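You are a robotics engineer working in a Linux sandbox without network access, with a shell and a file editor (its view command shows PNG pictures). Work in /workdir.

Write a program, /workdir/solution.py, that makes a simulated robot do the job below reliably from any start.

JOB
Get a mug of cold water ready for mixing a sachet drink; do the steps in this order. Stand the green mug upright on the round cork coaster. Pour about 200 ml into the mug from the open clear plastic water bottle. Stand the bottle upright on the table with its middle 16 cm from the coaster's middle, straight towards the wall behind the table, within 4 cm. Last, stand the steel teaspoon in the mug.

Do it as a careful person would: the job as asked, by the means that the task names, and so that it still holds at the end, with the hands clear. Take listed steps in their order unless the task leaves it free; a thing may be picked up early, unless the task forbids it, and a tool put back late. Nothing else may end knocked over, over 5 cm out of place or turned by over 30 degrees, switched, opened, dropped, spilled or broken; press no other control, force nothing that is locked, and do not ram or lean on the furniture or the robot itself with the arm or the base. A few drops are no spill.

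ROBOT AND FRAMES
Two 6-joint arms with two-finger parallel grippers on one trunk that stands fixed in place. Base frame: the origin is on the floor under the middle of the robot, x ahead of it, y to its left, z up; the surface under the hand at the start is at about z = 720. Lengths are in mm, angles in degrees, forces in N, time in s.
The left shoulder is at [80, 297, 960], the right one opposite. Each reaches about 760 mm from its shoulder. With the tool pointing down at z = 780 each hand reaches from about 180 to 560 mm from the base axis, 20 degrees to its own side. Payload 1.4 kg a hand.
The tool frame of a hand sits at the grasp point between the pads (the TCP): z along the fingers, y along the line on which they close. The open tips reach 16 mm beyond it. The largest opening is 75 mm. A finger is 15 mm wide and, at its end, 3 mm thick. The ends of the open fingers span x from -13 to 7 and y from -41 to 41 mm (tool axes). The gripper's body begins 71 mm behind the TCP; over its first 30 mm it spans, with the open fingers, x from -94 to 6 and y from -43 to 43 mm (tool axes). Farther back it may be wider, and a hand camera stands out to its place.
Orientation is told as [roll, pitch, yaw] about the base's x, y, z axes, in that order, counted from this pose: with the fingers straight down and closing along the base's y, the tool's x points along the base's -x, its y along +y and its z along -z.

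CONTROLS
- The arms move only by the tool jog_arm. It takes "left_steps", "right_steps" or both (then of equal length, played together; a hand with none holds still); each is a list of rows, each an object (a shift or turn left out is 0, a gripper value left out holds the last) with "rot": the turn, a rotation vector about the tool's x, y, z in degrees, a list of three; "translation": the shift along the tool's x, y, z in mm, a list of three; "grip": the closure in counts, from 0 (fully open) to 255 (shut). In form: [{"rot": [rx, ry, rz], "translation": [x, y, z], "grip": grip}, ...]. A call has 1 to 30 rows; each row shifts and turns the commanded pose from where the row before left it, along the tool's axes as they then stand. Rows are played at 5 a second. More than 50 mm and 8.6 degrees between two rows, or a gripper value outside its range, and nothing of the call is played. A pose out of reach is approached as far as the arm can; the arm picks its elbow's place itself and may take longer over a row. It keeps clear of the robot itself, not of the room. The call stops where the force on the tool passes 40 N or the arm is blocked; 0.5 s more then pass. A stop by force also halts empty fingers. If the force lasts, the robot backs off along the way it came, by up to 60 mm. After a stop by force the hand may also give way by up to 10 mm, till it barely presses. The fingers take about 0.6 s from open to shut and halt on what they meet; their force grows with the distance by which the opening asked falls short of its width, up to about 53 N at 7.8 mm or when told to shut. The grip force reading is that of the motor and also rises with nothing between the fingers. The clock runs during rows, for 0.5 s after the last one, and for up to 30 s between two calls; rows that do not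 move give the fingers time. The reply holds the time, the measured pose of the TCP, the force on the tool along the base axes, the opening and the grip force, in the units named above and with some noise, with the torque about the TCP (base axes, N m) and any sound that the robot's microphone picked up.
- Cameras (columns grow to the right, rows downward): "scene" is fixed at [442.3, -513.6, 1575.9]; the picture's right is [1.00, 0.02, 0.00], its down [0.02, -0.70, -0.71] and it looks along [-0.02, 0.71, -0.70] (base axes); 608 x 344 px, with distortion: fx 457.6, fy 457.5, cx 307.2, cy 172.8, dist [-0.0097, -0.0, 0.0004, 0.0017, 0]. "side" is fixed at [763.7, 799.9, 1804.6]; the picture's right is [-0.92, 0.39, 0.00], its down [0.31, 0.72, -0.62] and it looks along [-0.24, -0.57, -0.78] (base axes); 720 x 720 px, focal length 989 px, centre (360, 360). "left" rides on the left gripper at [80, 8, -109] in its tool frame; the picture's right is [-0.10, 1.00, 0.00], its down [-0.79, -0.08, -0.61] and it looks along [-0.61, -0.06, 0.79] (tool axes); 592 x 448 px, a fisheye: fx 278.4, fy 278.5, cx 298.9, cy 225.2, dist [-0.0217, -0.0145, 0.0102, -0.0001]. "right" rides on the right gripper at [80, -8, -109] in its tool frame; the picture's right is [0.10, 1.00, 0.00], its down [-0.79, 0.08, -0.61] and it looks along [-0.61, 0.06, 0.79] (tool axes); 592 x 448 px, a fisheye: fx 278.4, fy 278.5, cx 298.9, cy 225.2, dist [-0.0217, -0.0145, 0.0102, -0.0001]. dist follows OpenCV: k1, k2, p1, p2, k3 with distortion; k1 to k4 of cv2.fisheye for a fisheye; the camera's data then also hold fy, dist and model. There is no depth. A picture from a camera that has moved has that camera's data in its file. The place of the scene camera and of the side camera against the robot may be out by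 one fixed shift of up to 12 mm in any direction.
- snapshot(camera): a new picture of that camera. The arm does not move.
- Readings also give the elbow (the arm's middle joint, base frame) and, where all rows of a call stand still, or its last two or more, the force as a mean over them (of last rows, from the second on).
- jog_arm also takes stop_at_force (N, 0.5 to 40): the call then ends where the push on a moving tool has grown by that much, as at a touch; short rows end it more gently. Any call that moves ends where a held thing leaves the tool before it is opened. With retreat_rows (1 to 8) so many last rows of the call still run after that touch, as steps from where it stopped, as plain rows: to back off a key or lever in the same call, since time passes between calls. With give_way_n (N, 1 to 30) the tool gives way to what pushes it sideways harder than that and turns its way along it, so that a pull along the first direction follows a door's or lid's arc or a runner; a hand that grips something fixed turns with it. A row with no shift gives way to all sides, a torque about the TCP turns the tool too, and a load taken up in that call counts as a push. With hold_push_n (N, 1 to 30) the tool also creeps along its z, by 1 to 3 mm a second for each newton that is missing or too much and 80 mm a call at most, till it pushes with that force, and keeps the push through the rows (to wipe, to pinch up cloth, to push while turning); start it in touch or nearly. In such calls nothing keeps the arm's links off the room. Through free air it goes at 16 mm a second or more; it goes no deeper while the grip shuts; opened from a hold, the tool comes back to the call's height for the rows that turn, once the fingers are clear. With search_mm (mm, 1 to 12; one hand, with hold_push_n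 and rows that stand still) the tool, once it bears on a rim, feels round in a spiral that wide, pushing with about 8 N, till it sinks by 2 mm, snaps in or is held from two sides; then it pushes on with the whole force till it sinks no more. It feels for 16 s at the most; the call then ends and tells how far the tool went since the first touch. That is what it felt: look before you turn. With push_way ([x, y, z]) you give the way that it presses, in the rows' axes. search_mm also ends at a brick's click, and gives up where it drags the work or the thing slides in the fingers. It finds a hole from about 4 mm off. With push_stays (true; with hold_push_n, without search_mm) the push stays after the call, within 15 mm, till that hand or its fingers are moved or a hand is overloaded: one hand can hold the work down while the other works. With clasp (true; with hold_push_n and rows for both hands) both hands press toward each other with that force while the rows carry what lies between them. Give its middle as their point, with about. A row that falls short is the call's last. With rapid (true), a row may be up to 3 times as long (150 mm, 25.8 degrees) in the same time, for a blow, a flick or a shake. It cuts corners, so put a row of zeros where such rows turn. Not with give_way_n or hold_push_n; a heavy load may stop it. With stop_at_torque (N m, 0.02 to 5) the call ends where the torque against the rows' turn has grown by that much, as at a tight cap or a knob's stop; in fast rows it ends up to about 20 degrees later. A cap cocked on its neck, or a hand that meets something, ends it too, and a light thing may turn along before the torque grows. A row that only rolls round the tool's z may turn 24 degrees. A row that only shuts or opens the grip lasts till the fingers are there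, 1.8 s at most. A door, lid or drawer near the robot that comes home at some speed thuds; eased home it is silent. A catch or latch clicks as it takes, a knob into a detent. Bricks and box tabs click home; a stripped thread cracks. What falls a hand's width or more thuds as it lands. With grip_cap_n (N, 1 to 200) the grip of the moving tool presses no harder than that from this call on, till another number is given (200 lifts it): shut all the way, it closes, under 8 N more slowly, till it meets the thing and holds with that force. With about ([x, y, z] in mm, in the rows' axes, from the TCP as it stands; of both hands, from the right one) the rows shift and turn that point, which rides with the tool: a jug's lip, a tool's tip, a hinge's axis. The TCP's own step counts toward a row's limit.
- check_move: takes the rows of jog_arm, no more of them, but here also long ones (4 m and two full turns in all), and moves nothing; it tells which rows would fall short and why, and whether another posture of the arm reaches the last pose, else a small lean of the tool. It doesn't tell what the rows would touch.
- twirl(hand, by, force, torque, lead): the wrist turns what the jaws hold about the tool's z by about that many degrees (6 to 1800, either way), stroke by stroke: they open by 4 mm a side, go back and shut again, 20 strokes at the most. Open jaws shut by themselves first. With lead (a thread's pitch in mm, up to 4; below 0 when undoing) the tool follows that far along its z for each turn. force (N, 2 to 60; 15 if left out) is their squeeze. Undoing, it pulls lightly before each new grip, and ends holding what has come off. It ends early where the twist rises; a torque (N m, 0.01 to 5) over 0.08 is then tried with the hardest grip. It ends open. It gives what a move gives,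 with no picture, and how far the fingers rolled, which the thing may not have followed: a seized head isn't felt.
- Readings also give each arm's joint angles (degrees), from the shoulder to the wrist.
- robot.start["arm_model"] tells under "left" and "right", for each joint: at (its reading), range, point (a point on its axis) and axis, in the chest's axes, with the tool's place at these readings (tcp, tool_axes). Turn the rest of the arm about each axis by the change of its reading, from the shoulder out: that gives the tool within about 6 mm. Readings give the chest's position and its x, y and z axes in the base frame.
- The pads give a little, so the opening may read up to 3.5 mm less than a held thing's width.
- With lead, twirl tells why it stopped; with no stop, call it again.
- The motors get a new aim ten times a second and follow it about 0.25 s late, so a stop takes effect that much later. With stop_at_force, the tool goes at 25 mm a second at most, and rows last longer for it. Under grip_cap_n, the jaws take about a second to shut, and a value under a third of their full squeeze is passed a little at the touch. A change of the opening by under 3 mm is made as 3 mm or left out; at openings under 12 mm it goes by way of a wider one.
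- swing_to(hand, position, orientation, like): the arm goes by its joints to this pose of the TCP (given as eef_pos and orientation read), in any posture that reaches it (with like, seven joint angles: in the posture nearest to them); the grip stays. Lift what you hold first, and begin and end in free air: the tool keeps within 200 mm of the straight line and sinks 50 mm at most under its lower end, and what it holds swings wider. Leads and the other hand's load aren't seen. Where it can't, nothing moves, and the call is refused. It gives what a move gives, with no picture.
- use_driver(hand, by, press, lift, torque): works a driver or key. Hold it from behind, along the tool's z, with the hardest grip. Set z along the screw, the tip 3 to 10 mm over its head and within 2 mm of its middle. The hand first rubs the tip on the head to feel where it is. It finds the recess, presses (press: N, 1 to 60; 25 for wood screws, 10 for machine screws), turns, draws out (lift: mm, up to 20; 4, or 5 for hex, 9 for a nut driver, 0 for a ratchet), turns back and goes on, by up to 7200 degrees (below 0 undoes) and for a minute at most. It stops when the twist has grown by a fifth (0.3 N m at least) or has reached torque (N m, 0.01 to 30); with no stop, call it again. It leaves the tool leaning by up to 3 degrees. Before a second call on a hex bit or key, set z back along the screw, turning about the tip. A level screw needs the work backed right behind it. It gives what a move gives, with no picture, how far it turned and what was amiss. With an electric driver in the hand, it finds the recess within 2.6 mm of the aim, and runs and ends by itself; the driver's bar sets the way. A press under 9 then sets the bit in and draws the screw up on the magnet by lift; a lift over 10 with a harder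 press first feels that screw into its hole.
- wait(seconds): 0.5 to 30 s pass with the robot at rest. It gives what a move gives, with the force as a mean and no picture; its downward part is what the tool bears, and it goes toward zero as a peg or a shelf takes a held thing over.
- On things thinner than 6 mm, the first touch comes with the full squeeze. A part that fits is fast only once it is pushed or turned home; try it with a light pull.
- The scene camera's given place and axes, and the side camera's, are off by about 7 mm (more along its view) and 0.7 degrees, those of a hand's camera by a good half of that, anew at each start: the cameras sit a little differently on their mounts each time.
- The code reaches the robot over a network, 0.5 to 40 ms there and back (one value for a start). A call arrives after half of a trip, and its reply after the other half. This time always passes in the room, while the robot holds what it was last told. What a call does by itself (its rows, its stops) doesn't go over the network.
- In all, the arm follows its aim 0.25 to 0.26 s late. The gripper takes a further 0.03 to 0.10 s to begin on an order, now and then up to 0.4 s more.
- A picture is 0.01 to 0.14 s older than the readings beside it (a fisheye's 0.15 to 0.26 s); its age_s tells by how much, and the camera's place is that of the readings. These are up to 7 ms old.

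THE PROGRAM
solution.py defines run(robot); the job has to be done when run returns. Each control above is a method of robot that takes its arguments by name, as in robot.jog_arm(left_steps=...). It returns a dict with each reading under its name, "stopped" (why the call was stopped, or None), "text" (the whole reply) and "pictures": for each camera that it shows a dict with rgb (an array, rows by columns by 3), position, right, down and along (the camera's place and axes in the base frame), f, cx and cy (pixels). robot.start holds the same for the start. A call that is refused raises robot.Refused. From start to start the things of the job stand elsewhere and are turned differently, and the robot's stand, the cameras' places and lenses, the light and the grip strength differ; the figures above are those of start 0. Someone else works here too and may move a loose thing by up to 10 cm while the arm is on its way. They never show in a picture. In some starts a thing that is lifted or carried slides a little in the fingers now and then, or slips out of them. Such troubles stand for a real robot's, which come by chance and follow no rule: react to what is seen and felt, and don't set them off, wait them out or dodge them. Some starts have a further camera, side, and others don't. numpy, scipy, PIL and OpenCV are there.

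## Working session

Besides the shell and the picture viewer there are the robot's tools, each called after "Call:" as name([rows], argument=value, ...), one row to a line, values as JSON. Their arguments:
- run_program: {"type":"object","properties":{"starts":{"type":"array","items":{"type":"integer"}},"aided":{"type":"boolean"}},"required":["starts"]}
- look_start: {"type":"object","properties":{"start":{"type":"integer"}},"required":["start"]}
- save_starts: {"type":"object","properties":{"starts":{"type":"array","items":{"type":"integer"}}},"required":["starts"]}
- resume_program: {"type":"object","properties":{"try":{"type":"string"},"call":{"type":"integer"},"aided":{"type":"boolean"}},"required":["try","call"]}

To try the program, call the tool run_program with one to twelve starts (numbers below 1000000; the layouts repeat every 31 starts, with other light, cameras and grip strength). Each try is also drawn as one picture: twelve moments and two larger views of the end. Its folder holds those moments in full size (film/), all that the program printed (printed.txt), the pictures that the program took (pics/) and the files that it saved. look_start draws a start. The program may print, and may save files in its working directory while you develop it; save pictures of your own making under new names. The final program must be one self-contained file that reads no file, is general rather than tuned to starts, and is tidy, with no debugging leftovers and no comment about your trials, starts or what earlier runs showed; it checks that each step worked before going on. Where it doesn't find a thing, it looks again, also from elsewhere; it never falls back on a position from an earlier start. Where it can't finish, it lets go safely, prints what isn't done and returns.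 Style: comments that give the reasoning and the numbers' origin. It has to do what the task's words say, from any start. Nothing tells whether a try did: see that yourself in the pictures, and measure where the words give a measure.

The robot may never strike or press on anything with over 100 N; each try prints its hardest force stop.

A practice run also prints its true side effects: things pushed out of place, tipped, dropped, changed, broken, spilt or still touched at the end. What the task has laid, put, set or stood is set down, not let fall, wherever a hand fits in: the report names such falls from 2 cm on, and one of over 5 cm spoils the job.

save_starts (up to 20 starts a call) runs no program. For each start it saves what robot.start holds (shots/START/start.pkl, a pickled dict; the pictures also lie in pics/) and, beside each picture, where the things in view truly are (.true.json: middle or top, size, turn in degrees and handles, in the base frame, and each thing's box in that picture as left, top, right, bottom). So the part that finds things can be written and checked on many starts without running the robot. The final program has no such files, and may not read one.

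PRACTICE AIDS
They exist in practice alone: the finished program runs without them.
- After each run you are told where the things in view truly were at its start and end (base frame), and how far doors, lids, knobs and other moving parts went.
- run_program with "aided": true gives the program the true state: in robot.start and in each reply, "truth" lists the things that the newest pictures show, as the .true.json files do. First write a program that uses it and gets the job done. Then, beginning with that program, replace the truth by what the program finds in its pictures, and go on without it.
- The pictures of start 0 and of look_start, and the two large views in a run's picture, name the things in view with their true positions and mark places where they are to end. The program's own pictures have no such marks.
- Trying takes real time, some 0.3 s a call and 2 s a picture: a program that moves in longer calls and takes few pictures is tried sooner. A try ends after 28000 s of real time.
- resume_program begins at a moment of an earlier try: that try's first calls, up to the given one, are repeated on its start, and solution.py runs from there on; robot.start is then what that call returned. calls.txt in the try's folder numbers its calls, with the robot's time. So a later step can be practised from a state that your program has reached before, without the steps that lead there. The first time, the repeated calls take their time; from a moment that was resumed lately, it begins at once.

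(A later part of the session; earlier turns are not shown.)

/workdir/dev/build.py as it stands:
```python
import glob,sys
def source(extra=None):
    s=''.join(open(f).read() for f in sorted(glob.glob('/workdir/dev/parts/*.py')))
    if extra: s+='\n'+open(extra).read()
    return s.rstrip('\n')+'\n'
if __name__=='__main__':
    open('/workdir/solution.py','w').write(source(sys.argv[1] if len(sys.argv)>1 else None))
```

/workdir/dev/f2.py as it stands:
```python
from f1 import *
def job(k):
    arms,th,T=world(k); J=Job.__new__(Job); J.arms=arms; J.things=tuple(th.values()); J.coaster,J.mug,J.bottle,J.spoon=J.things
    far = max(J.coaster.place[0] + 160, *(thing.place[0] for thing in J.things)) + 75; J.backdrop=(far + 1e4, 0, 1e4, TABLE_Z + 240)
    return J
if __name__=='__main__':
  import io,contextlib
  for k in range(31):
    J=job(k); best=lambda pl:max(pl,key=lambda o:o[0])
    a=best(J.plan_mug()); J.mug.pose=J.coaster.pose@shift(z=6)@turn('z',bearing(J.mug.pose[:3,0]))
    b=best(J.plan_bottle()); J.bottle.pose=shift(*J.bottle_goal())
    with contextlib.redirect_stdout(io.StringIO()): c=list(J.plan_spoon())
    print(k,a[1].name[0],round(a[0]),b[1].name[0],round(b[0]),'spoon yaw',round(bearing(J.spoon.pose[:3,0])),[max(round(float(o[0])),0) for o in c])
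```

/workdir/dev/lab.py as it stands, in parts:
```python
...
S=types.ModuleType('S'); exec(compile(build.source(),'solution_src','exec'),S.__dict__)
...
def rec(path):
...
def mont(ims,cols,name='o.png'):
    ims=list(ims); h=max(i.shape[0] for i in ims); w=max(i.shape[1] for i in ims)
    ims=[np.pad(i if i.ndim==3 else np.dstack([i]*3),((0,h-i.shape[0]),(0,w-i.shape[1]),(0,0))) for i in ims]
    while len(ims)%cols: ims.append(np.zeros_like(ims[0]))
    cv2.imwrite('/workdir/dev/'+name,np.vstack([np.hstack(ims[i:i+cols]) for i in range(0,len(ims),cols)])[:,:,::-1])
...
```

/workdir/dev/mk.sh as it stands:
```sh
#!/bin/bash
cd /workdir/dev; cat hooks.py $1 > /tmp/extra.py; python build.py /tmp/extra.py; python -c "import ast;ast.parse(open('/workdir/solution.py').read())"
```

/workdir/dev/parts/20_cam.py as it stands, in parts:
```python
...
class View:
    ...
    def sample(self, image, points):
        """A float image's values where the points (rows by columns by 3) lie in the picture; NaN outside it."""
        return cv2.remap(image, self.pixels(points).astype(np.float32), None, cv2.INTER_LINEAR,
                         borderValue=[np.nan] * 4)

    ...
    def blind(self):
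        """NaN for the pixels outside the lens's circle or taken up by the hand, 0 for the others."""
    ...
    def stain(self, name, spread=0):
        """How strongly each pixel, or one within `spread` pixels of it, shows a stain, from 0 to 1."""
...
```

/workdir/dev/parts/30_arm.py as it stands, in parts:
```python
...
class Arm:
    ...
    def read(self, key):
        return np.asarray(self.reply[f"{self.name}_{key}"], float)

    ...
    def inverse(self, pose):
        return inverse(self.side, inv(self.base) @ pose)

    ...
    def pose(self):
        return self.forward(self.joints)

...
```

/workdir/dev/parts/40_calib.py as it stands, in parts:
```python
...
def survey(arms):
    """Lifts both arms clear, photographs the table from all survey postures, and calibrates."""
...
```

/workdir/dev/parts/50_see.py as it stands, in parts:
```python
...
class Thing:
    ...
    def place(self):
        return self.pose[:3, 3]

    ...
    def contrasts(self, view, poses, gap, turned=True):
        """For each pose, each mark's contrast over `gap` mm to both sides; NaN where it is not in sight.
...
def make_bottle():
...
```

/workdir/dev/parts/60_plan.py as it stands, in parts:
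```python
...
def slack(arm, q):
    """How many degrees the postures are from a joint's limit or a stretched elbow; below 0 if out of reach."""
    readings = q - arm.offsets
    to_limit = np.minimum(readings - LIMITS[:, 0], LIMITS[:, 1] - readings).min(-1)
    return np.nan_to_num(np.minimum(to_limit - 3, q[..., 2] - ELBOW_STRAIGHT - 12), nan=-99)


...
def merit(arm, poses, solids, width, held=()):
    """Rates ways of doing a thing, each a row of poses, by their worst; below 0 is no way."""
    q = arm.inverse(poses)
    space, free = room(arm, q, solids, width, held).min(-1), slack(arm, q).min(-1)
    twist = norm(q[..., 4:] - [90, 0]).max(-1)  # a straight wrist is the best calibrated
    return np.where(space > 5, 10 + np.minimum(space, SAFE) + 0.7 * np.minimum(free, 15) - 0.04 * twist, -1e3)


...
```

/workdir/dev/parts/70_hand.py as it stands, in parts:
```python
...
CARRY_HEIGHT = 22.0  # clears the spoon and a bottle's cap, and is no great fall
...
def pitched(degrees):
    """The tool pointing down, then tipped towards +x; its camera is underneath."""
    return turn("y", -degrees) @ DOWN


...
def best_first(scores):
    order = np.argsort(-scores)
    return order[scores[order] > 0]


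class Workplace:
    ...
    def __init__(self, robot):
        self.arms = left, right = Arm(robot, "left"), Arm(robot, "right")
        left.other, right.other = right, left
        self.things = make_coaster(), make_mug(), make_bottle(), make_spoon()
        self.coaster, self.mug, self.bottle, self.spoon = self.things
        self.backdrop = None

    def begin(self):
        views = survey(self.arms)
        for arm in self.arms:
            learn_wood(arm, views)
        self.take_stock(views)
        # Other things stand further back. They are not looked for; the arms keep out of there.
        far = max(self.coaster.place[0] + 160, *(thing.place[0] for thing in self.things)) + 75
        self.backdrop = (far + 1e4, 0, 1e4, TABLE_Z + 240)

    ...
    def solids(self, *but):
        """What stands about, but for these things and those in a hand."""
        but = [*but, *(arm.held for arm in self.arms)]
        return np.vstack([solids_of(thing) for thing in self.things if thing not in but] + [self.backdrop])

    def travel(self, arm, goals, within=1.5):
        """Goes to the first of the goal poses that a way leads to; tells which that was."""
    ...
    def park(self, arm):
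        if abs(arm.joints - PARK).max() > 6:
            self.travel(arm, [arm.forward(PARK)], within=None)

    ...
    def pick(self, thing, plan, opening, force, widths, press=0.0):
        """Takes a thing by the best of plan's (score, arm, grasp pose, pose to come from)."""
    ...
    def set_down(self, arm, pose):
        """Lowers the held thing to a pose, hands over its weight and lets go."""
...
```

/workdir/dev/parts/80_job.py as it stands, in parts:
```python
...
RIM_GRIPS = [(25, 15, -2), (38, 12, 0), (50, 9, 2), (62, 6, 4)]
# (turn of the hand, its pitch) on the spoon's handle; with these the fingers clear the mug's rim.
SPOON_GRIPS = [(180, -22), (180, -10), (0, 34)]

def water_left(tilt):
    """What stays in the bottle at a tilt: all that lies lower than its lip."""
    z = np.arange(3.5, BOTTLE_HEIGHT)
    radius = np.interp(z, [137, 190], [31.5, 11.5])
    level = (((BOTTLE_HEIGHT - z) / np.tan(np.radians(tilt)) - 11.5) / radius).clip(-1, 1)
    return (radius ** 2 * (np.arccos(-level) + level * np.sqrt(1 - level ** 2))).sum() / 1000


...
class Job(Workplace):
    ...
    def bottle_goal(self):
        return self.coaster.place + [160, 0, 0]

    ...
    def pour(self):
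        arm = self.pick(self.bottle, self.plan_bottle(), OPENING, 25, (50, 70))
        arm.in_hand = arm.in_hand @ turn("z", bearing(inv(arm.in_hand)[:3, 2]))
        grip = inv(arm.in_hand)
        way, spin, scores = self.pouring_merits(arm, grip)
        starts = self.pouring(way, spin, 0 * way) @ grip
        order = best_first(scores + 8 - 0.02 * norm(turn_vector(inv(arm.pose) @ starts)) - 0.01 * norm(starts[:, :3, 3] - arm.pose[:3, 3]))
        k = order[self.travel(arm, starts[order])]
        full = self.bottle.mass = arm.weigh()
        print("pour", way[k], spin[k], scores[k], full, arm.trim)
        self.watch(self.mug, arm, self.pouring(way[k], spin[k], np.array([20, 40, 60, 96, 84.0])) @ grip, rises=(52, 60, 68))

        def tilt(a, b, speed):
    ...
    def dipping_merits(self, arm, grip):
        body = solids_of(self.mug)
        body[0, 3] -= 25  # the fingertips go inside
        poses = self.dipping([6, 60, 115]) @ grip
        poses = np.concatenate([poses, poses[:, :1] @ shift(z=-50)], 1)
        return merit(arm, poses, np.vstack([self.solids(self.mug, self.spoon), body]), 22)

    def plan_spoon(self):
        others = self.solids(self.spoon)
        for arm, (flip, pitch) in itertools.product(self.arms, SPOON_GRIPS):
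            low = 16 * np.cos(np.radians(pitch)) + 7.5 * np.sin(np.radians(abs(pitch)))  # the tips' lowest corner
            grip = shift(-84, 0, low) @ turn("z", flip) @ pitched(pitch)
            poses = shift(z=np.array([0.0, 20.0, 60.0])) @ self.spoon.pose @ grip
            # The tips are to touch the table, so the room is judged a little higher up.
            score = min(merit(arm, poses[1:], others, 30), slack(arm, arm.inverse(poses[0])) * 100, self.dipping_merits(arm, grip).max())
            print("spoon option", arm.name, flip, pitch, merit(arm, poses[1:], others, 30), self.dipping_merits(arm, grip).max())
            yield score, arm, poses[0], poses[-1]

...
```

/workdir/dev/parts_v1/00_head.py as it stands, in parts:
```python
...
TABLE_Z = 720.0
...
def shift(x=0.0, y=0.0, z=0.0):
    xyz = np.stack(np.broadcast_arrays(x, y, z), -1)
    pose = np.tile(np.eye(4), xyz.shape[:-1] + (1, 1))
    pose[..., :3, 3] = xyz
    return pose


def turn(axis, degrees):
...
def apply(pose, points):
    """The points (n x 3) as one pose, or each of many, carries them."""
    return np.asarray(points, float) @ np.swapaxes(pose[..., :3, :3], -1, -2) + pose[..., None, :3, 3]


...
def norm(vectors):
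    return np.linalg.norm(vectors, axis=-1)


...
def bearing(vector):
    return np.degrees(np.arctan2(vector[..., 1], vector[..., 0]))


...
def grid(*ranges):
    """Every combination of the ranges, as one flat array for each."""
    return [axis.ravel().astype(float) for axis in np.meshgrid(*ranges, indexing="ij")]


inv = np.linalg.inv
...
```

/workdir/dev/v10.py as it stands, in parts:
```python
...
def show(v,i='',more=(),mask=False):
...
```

```bash
cd /workdir/dev && python - <<'E'
p='parts/80_job.py'; s=open(p).read()
i=s.index("# (turn of the hand"); j=s.index("def water_left")
s=s[:i]+'''
def spoon_grip(along, flip, pitch, lean):
    """The tool in the spoon's frame, its tips on the table beside the handle; flip 180 has the camera over the bowl."""
    low = 16 * np.cos(np.radians(pitch)) + 7.5 * np.sin(np.radians(abs(pitch)))  # the tips' lowest corner
    return shift(along) @ turn("x", lean) @ shift(z=low) @ turn("z", flip) @ pitched(pitch)


# Each grip comes with what it costs: leaning sideways lifts one fingertip off the thin handle.
# With the first kind the fingers clear the mug's rim by 9 mm or more. The second kind only
# has to move the spoon, so it takes the handle where that arches highest.
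DIPPING_GRIPS = [(spoon_grip(-84, flip, pitch, lean), 0.8 * abs(lean))
                 for flip, pitch in [(180, -20), (180, -10), (180, 0), (0, 34), (0, 28)] for lean in (0, -8, 8)]
SHIFTING_GRIPS = [(spoon_grip(-52, flip, pitch, lean), 0.8 * abs(lean))
                  for flip in (0, 180) for pitch in (-20, 0, 18, 34) for lean in (0, -12, 12, -24, 24)]


'''+s[j:]
i=s.index("    def plan_spoon"); j=s.index("        grip = inv(arm.in_hand)\n        order = best_first(self.dipping_merits")
s=s[:i]+'''    def pinching_merits(self, arm, tools):
        """The fingertips are meant to touch the table, so the room is judged a little higher up."""
        scores = merit(arm, shift(z=np.array([15.0, 60.0])) @ tools[..., None, :, :], self.solids(self.spoon), 30)
        return np.where(slack(arm, arm.inverse(tools)) > 0, scores, -1e3)

    def plan_spoon(self, grips):
        for arm, (grip, cost) in itertools.product(self.arms, grips):
            tool = self.spoon.pose @ grip
            score = self.pinching_merits(arm, tool[None])[0]
            if score > 0 and grips is DIPPING_GRIPS:
                score = min(score, self.dipping_merits(arm, grip).max() + 5)
            yield score - cost, arm, tool, shift(z=60) @ tool

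    def handy_spoon_poses(self, arm):
        """Poses on bare table where the held spoon can be laid and then be taken for dipping, the best first."""
        x, y, yaw = grid(np.arange(300, 600, 50), np.arange(-350, 450, 50), np.arange(-180, 180, 30))
        poses = shift(x, y, TABLE_Z) @ turn("z", yaw) @ shift(47)
        around = apply(poses, np.column_stack(grid(np.arange(-145, 60, 25), [-40, 0, 40], [0])))
        gaps = [norm(around[..., :2] - solid[:2]) - solid[2] for solid in self.solids()]
        poses = poses[is_bare(self.overview, around).all(1) & (np.min(gaps, (0, 2)) > 0)]
        again = [self.pinching_merits(taker, poses @ grip) for taker in self.arms for grip, cost in DIPPING_GRIPS
                 if not cost and self.dipping_merits(taker, grip).max() > 0]
        scores = np.minimum(self.pinching_merits(arm, poses @ inv(arm.in_hand)), np.max(again, 0, initial=-1e3))
        return poses[best_first(scores - 0.03 * norm(poses[:, :3, 3] - self.spoon.place))]

    def pick_spoon(self):
        """Takes the spoon in a grip fit for dipping; if it lies badly for that, it is first laid elsewhere."""
        plan = list(self.plan_spoon(DIPPING_GRIPS))
        if max(option[0] for option in plan) < 22:
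            arm = self.pick(self.spoon, self.plan_spoon(SHIFTING_GRIPS), 30, 200, (1, 14), press=4)
            poses = self.handy_spoon_poses(arm)
            self.set_down(arm, poses[self.travel(arm, shift(z=CARRY_HEIGHT) @ poses @ inv(arm.in_hand))])
            self.park(arm)
            plan = self.plan_spoon(DIPPING_GRIPS)
        return self.pick(self.spoon, plan, 30, 200, (1, 14), press=4)

    def stand_spoon(self):
        arm = self.pick_spoon()
'''+s[j:]
open(p,'w').write(s)
p='parts/70_hand.py'; s=open(p).read()
s=s.replace('''        views = survey(self.arms)
''','''        views = self.overview = survey(self.arms)
''').replace("        self.backdrop = None\n","        self.overview, self.backdrop = [], None\n")
open(p,'w').write(s)
p='parts/50_see.py'; s=open(p).read()
s+='''

def is_bare(views, points):
    """Tells for points at the table's height whether most views show plain wood there."""
    strays = np.array([norm(view.sample(view.tints + view.blind[..., None], points) - view.arm.wood) for view in views])
    return (strays < 0.15).sum(0) > 2 * (strays >= 0.15).sum(0)

'''
open(p,'w').write(s)
E
cat > f3.py <<'E'
from f2 import *
S.is_bare=lambda v,p:p[...,0]>260
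for k in range(31):
    J=job(k); J.overview=[]; J.mug.pose=J.coaster.pose@shift(z=6)@turn('z',bearing(J.mug.pose[:3,0])); J.bottle.pose=shift(*J.bottle_goal())
    t=time.time(); best=lambda pl:max(enumerate(pl),key=lambda o:o[1][0])
    i,o=best(J.plan_spoon(DIPPING_GRIPS)); out=f'{k} {o[0]:.0f} {o[1].name} grip {i%15//3} lean {i%3}'
    if o[0]<22:
        i,o=best(J.plan_spoon(SHIFTING_GRIPS)); arm=o[1]; arm.held=J.spoon; arm.in_hand=inv(o[2])@J.spoon.pose
        P=J.handy_spoon_poses(arm); out+=f' shift {o[0]:.0f} {arm.name} {i%40//5} lean {i%5} n={len(P)} {J.spoon.place[:2]} {bearing(J.spoon.pose[:3,0]):.0f}'
        arm.held=None
        if len(P): J.spoon.pose=P[0]; out+=f' -> {P[0][:2,3]} {bearing(P[0][:3,0]):.0f} then {best(J.plan_spoon(DIPPING_GRIPS))[1][0]:.0f}'
    print(out,round(time.time()-t,1))
E
python f3.py; python - <<'E'
import sys; sys.path.insert(0,'/workdir/dev')
from lab import *
ims=[]
for r in ['008_start1','008_start4','008_start17','012_start3']:
    D,arms,V=rec(r); x,y=np.meshgrid(np.arange(950,100,-4),np.arange(650,-650,-4),indexing='ij')
    ims.append(np.uint8(is_bare(V[:22],np.dstack([x,y,720+0*x]))*255))
mont(ims,4)
E
```

```text
0 32 left grip 0 lean 0 0.1
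1 35 left grip 3 lean 0 0.1
2 33 left grip 1 lean 0 0.1
3 34 left grip 4 lean 0 0.0
4 36 right grip 3 lean 0 0.1
5 18 right grip 3 lean 0 shift 33 left 6 lean 0 n=216 [498.65 130.42] 99 -> [409.3 173.5] 150 then 35 0.5
6 28 left grip 2 lean 0 0.1
7 -1000 left grip 0 lean 0 shift 26 left 2 lean 0 n=135 [616.29 440.54] 53 -> [597. 400.] 0 then 35 0.7
8 32 left grip 0 lean 0 0.2
9 34 left grip 4 lean 0 0.2
10 34 left grip 2 lean 0 0.2
11 35 left grip 3 lean 0 0.1
12 -1000 left grip 0 lean 0 shift 36 left 7 lean 0 n=195 [541.4  102.86] 155 -> [409.3 173.5] 150 then 35 0.8
13 -1000 left grip 0 lean 0 shift 19 left 6 lean 1 n=180 [605.63 344.6 ] 104 -> [453. 300.] -180 then 32 0.7
14 25 left grip 2 lean 2 0.1
15 24 left grip 4 lean 1 0.1
16 -1000 left grip 0 lean 0 shift 36 left 7 lean 0 n=172 [474.03 341.36] -178 -> [459.3 323.5] 150 then 34 1.0
17 33 left grip 4 lean 0 0.2
18 35 left grip 4 lean 0 0.2
19 36 left grip 3 lean 0 0.2
20 34 left grip 4 lean 0 0.1
21 34 right grip 4 lean 0 0.1
22 -1000 left grip 0 lean 0 shift 34 left 7 lean 0 n=56 [461.58 187.4 ] -147 -> [376.5 240.7] 120 then 34 0.8
23 33 left grip 2 lean 0 0.2
24 -1000 left grip 0 lean 0 shift 34 left 1 lean 0 n=190 [415.8  204.57] 13 -> [447. 200.] 0 then 35 1.3
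25 35 left grip 2 lean 0 0.2
26 32 left grip 2 lean 0 0.1
27 32 left grip 2 lean 0 0.1
28 -1000 left grip 0 lean 0 shift 7 left 7 lean 4 n=96 [578.55 271.07] -132 -> [476.5 309.3] -120 then 29 0.7
29 32 left grip 4 lean 0 0.1
30 34 left grip 4 lean 0 0.1
```

View /workdir/dev/o.png

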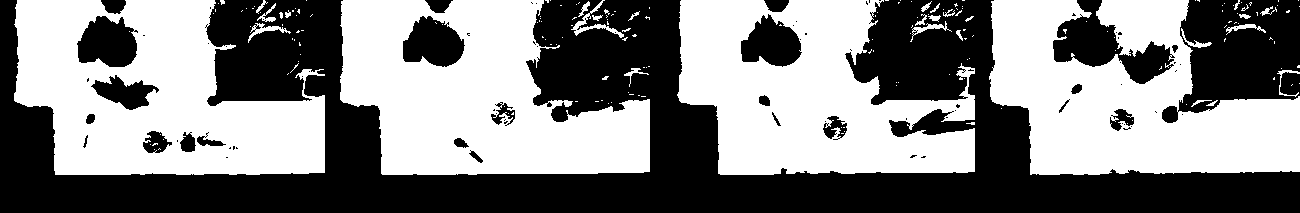

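```bash
cd /workdir/dev && ./mk.sh r1.py
```

```text
(no output)
```

Call:
run_program(starts=[3,0], aided=true)

```text
start 3: the program crashed; ended at 236 s after 163 calls; force stops 0; side effects: water bottle is still touched; picture: runs/013_start3/film.png
truly, at the start (base frame, mm): mug middle [651.0, -27.0, 767.0], turned -110.0 degrees; coaster top [470.0, 67.0, 726.0], turned -90.0 degrees; water bottle middle [489.0, -123.0, 826.0], turned 77.0 degrees; pale worktable top top [627.0, -290.0, 720.0], turned -90.0 degrees; teaspoon middle [559.0, 275.0, 727.0], turned -40.0 degrees; coaster middle [470.0, 67.0, 723.0], turned -90.0 degrees
truly, at the end (base frame, mm): mug middle [459.0, 47.0, 773.0], turned -101.0 degrees; coaster top [470.0, 67.0, 726.0], turned -90.0 degrees; water bottle middle [489.0, -123.0, 827.0], turned 77.0 degrees; pale worktable top top [627.0, -290.0, 720.0], turned -90.0 degrees; teaspoon middle [559.0, 275.0, 727.0], turned -40.0 degrees; lid middle [550.0, -200.0, 726.0], turned -90.0 degrees; coaster middle [470.0, 67.0, 723.0], turned -90.0 degrees; electric kettle middle [830.0, -283.0, 829.0], turned -90.0 degrees; kettle lid middle [830.0, -248.0, 926.0], turned to -0.0 degrees (shut 0.0, open 78.0); kettle base middle [730.0, -430.0, 732.0], turned -90.0 degrees; cup middle [751.0, 189.0, 755.0], turned 115.0 degrees; saucer middle [757.0, 177.0, 729.0], turned -90.0 degrees; kettle switch middle [830.0, -354.0, 937.0], turned to 0.0 degrees (shut 0.0, open 14.0)
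truly, parts that move: kettle switch turns from 0 (shut) to 14 (open) degrees: 0 at the start, 0 to 0 on the way, 0 at the end; kettle lid turns from 0 (shut) to 78 (open) degrees: -0 at the start, -0 to -0 on the way, -0 at the end
calibrated on 3374 matches, 0.44 px left over
spot coaster left [0. 0. 0.] 0 0.61
coaster [467.   63.5 720. ] 0.0
spot mug left [0. 0. 0.] -109 0.74
mug [656.41 -11.38 720.  ] -109.00000000000001
spot bottle left [0. 0. 0.] 0 0.26
bottle [ 489.5 -125.5  720. ] 0.0
spot spoon left [0. 0. 0.] -40 0.83
spoon [590.58 241.6  720.  ] -39.50000000000002
mug left 50.08611232901518 [25.31 69.28 49.01 12.49 97.95  6.58] [-0.05  0.76 -0.64]
spot mug left [ 3.17 -1.49  3.5 ] -111 0.8
spot mug left [-0.49  0.95 -2.5 ] -110 0.81
at grasp [-1.41 -0.08 -0.05] 1.1107091617561764 [ 1.2 -0.5 -0.4]
closed 7.0 52.6 [-1.3  -1.02 -0.04]
spot mug left [ 7.92 -5.26  0.  ] -97 0.66
hold mug [ 2.29 -0.   -1.74] 1.5 0.38 7.0
hold mug [-6.87 -0.    5.76] -4.2 0.43 7.0
watch 45.0 330.0 30.0 73.51269961842291
spot coaster right [-3. -2.  0.] 0 0.49
hold mug [-3.45 -0.   -0.45] -6.3 0.45 7.0
down [-2.65  0.05  0.59] [-0.9  0.1 -0.1]
down [ 0.22 -0.85  2.1 ] [ 1.  -0.9  4.5]
spot mug left [ 1.36 -3.49 -0.5 ] -103 0.76
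spot mug right [-2.36  5.59  0.5 ] -100 0.67
off coaster [-1.01  2.09  6.  ]
bottle right 45.994803361053194 [ 12.68  41.9  131.65 -66.5   58.66  -8.38] [ 0.68  0.68 -0.26]
spot bottle right [-0.5 -1.  -3. ] 0 0.36
spot bottle right [-0.5  0.   0.5] 0 0.46
at grasp [-0.5   0.35 -0.48] 0.6105277632048001 [-1.6 -0.9  3.3]
closed 57.6 22.6 [-1.55 -0.27  0.78]
spot bottle right [11.  14.   2.5] 0 0.33
Traceback (most recent call last):
  File "solution.py", line 1288, in run
    job.pour(); parkall(job); TAG[0]='peek1'
    ~~~~~~~~^^
  File "solution.py", line 1130, in pour
    arm = self.pick(self.bottle, self.plan_bottle(), OPENING, 25, (50, 70))
  File "solution.py", line 1000, in pick
    self.confirm(thing, arm, reach=15)
    ~~~~~~~~~~~~^^^^^^^^^^^^^^^^^^^^^^
  File "solution.py", line 911, in confirm
    raise Trouble(f"the {thing.name} is not where it was")
<run_path>.Trouble: the bottle is not where it was

start 0: the program crashed; ended at 99 s after 69 calls; force stops 0; side effects: none; picture: runs/013_start0/film.png
truly, at the start (base frame, mm): mug middle [603.0, 147.0, 767.0], turned 125.0 degrees; coaster top [465.0, 122.0, 726.0], turned -90.0 degrees; water bottle middle [446.0, -44.0, 826.0], turned 159.0 degrees; pale worktable top top [628.0, -340.0, 720.0], turned -90.0 degrees; teaspoon middle [403.0, 314.0, 727.0], turned -82.0 degrees; lid middle [550.0, -250.0, 726.0], turned -90.0 degrees; coaster middle [465.0, 122.0, 723.0], turned -90.0 degrees; kettle base middle [730.0, -480.0, 732.0], turned -90.0 degrees; drink sachet middle [604.0, -649.0, 725.0], turned 82.0 degrees; kettle lid middle [830.0, -298.0, 926.0], turned to -0.0 degrees (shut 0.0, open 78.0); electric kettle middle [830.0, -333.0, 829.0], turned -90.0 degrees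; kettle switch middle [830.0, -404.0, 937.0], turned to 0.0 degrees (shut 0.0, open 14.0)
truly, at the end (base frame, mm): mug middle [603.0, 147.0, 767.0], turned 125.0 degrees; coaster top [465.0, 122.0, 726.0], turned -90.0 degrees; water bottle middle [446.0, -44.0, 826.0], turned 159.0 degrees; pale worktable top top [628.0, -340.0, 720.0], turned -90.0 degrees; teaspoon middle [403.0, 314.0, 727.0], turned -82.0 degrees
truly, parts that move: kettle lid turns from 0 (shut) to 78 (open) degrees: -0 at the start, -0 to -0 on the way, -0 at the end; kettle switch turns from 0 (shut) to 14 (open) degrees: 0 at the start, 0 to 0 on the way, 0 at the end
calibrated on 3586 matches, 0.32 px left over
spot coaster left [0. 0. 0.] 0 0.63
coaster [461.  122.5 720. ] 0.0
spot mug left [0. 0. 0.] 124 0.74
mug [611.18 132.41 720.  ] 124.49999999999999
spot bottle left [0. 0. 0.] 0 0.2
Traceback (most recent call last):
  File "solution.py", line 1283, in run
    job.begin(); TAG[0]='mug'
    ~~~~~~~~~^^
  File "solution.py", line 870, in begin
    self.take_stock(views)
    ~~~~~~~~~~~~~~~^^^^^^^
  File "solution.py", line 880, in take_stock
    raise Trouble(f"the {thing.name} is not to be seen")
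<run_path>.Trouble: the bottle is not to be seen
```

```bash
cd /workdir/dev && python v10.py 013_start3 "[23,24,25,26,27,28,29,32,33]"
```

```text
(no output)
```

View /workdir/dev/o.png

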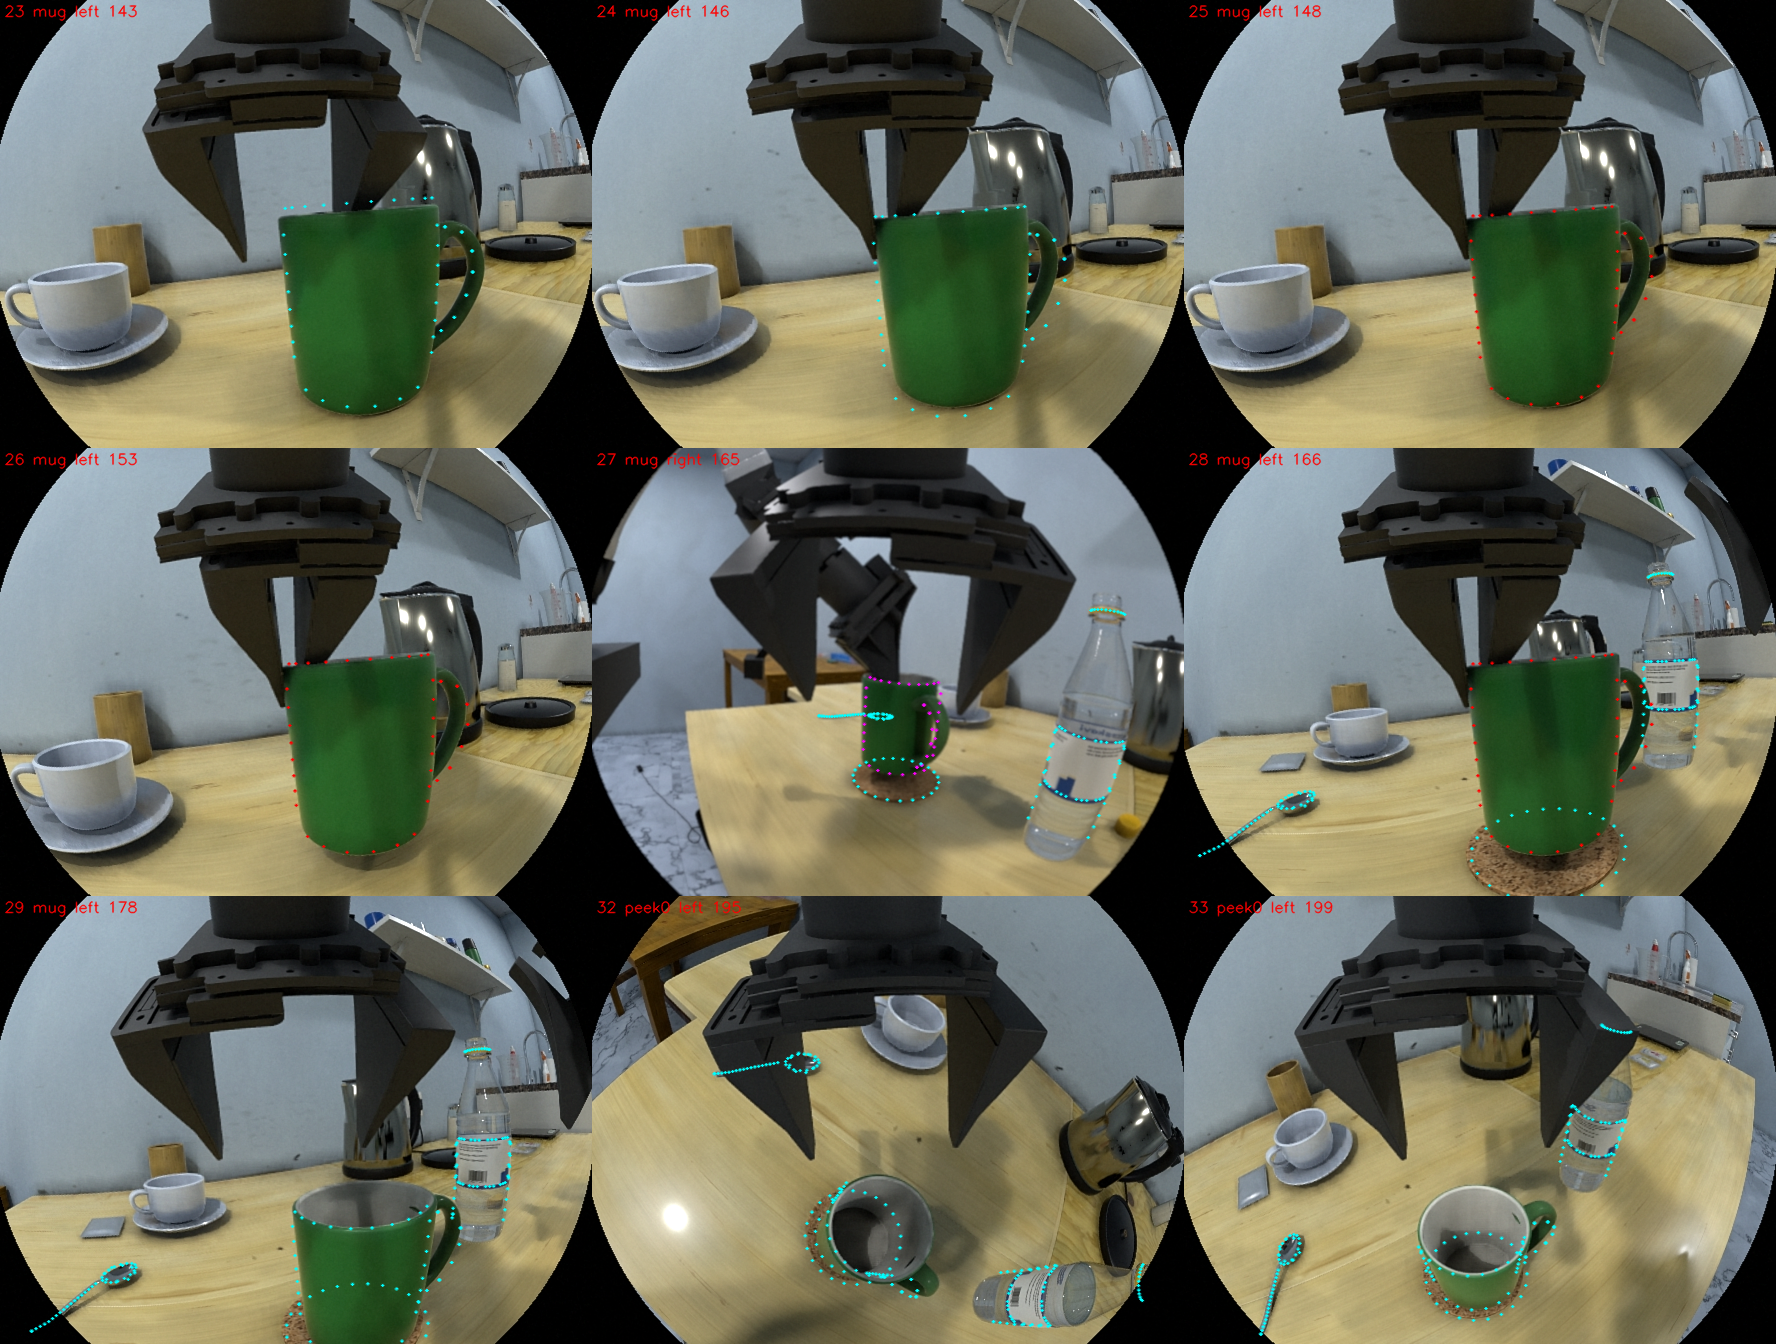

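```bash
cd /workdir/dev && python - <<'E'
from v10 import *
D,arms,V=rec('013_start3')
ims=[show(V[i],i,[('bottle',D['things']['bottle'])] if i==-1 else [],True) for i in (-3,-2,-1)]
ims+=[np.uint8(np.nan_to_num(V[-1].stain(n))*255)[::-1,::-1] for n in ('ink','outline','blue')]
mont(ims,3)
b=make_bottle(); n=np.cumsum([0]+[len(m[1]) for m in b.facing])
for v in V[-3:]:
  for p in (V[-1].extra['things']['bottle'],D['things']['bottle']):
    c=b.contrasts(v,p[None],3.5)[0]; print([ (round(float(np.nansum(c[a:e])),1),int(np.isfinite(c[a:e]).sum())) for a,e in zip(n,n[1:])])
D,arms,V=rec('013_start0'); p=D['things']['bottle']
for v in V[:22]:
    c=b.contrasts(v,p[None],3.5)[0]; print(round(norm(v.eye-p[:3,3])),[ (round(float(np.nansum(c[a:e])),1),int(np.isfinite(c[a:e]).sum())) for a,e in zip(n,n[1:])]) if np.isfinite(c).mean()>.5 else 0
E
```

```text
[(5.2, 8), (0.5, 4), (6.6, 8), (4.0, 4), (1.6, 12), (2.9, 16), (-0.7, 8)]
[(-1.9, 8), (-0.4, 4), (2.2, 8), (1.3, 4), (-2.6, 12), (1.4, 16), (-0.7, 8)]
[(3.3, 8), (0.1, 4), (6.1, 8), (3.8, 4), (0.0, 0), (4.3, 12), (0.0, 2)]
[(-0.2, 8), (0.0, 4), (6.7, 8), (3.0, 4), (0.0, 0), (-2.6, 12), (-0.5, 6)]
[(1.9, 4), (0.0, 2), (5.8, 8), (3.7, 4), (0.0, 0), (-2.9, 12), (0.0, 4)]
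[(-0.4, 5), (0.0, 3), (7.1, 8), (3.3, 4), (0.0, 0), (2.7, 12), (-0.8, 4)]
710 [(-0.4, 8), (0.0, 4), (1.7, 8), (2.7, 4), (2.2, 12), (1.0, 16), (4.6, 8)]
770 [(-1.2, 8), (0.0, 4), (2.0, 8), (2.1, 4), (0.8, 12), (0.2, 16), (5.7, 8)]
721 [(-0.8, 8), (-0.0, 4), (2.9, 8), (2.0, 4), (0.7, 12), (0.3, 16), (5.4, 8)]
685 [(-0.8, 8), (-0.1, 4), (1.8, 8), (2.9, 4), (0.1, 12), (0.4, 16), (4.4, 8)]
385 [(-1.7, 8), (0.0, 4), (1.2, 8), (1.8, 4), (-0.2, 12), (-1.5, 16), (6.0, 8)]
623 [(-1.9, 8), (0.0, 4), (0.1, 8), (0.9, 4), (1.7, 12), (-2.0, 16), (3.8, 8)]
429 [(0.1, 8), (0.0, 4), (0.2, 8), (2.5, 4), (4.5, 12), (-1.0, 16), (6.1, 8)]
598 [(0.1, 8), (-0.0, 4), (1.9, 8), (2.0, 4), (0.7, 12), (0.0, 16), (3.8, 8)]
628 [(2.9, 8), (-0.0, 4), (0.3, 8), (2.0, 4), (2.7, 12), (0.5, 16), (3.1, 8)]
691 [(1.9, 8), (0.0, 4), (0.4, 8), (1.3, 4), (2.3, 12), (0.6, 16), (3.4, 8)]
625 [(2.2, 8), (0.0, 4), (0.8, 8), (-1.1, 4), (0.8, 12), (2.2, 16), (4.4, 8)]
617 [(1.1, 8), (0.0, 4), (0.2, 8), (1.3, 4), (2.7, 12), (1.6, 16), (4.1, 8)]
353 [(-1.2, 8), (0.0, 4), (0.0, 4), (-0.1, 2), (1.9, 12), (-0.2, 16), (1.8, 8)]
441 [(0.0, 0), (0.0, 0), (0.6, 7), (-0.4, 4), (2.8, 12), (0.6, 8), (0.5, 1)]
604 [(-1.6, 8), (0.0, 4), (0.0, 8), (0.4, 4), (1.5, 12), (-0.7, 16), (4.4, 8)]
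416 [(0.7, 8), (0.0, 4), (0.3, 8), (0.0, 4), (4.0, 12), (0.9, 16), (5.7, 8)]
538 [(3.5, 8), (0.0, 4), (0.3, 8), (1.0, 4), (2.9, 12), (1.0, 16), (3.9, 8)]
```

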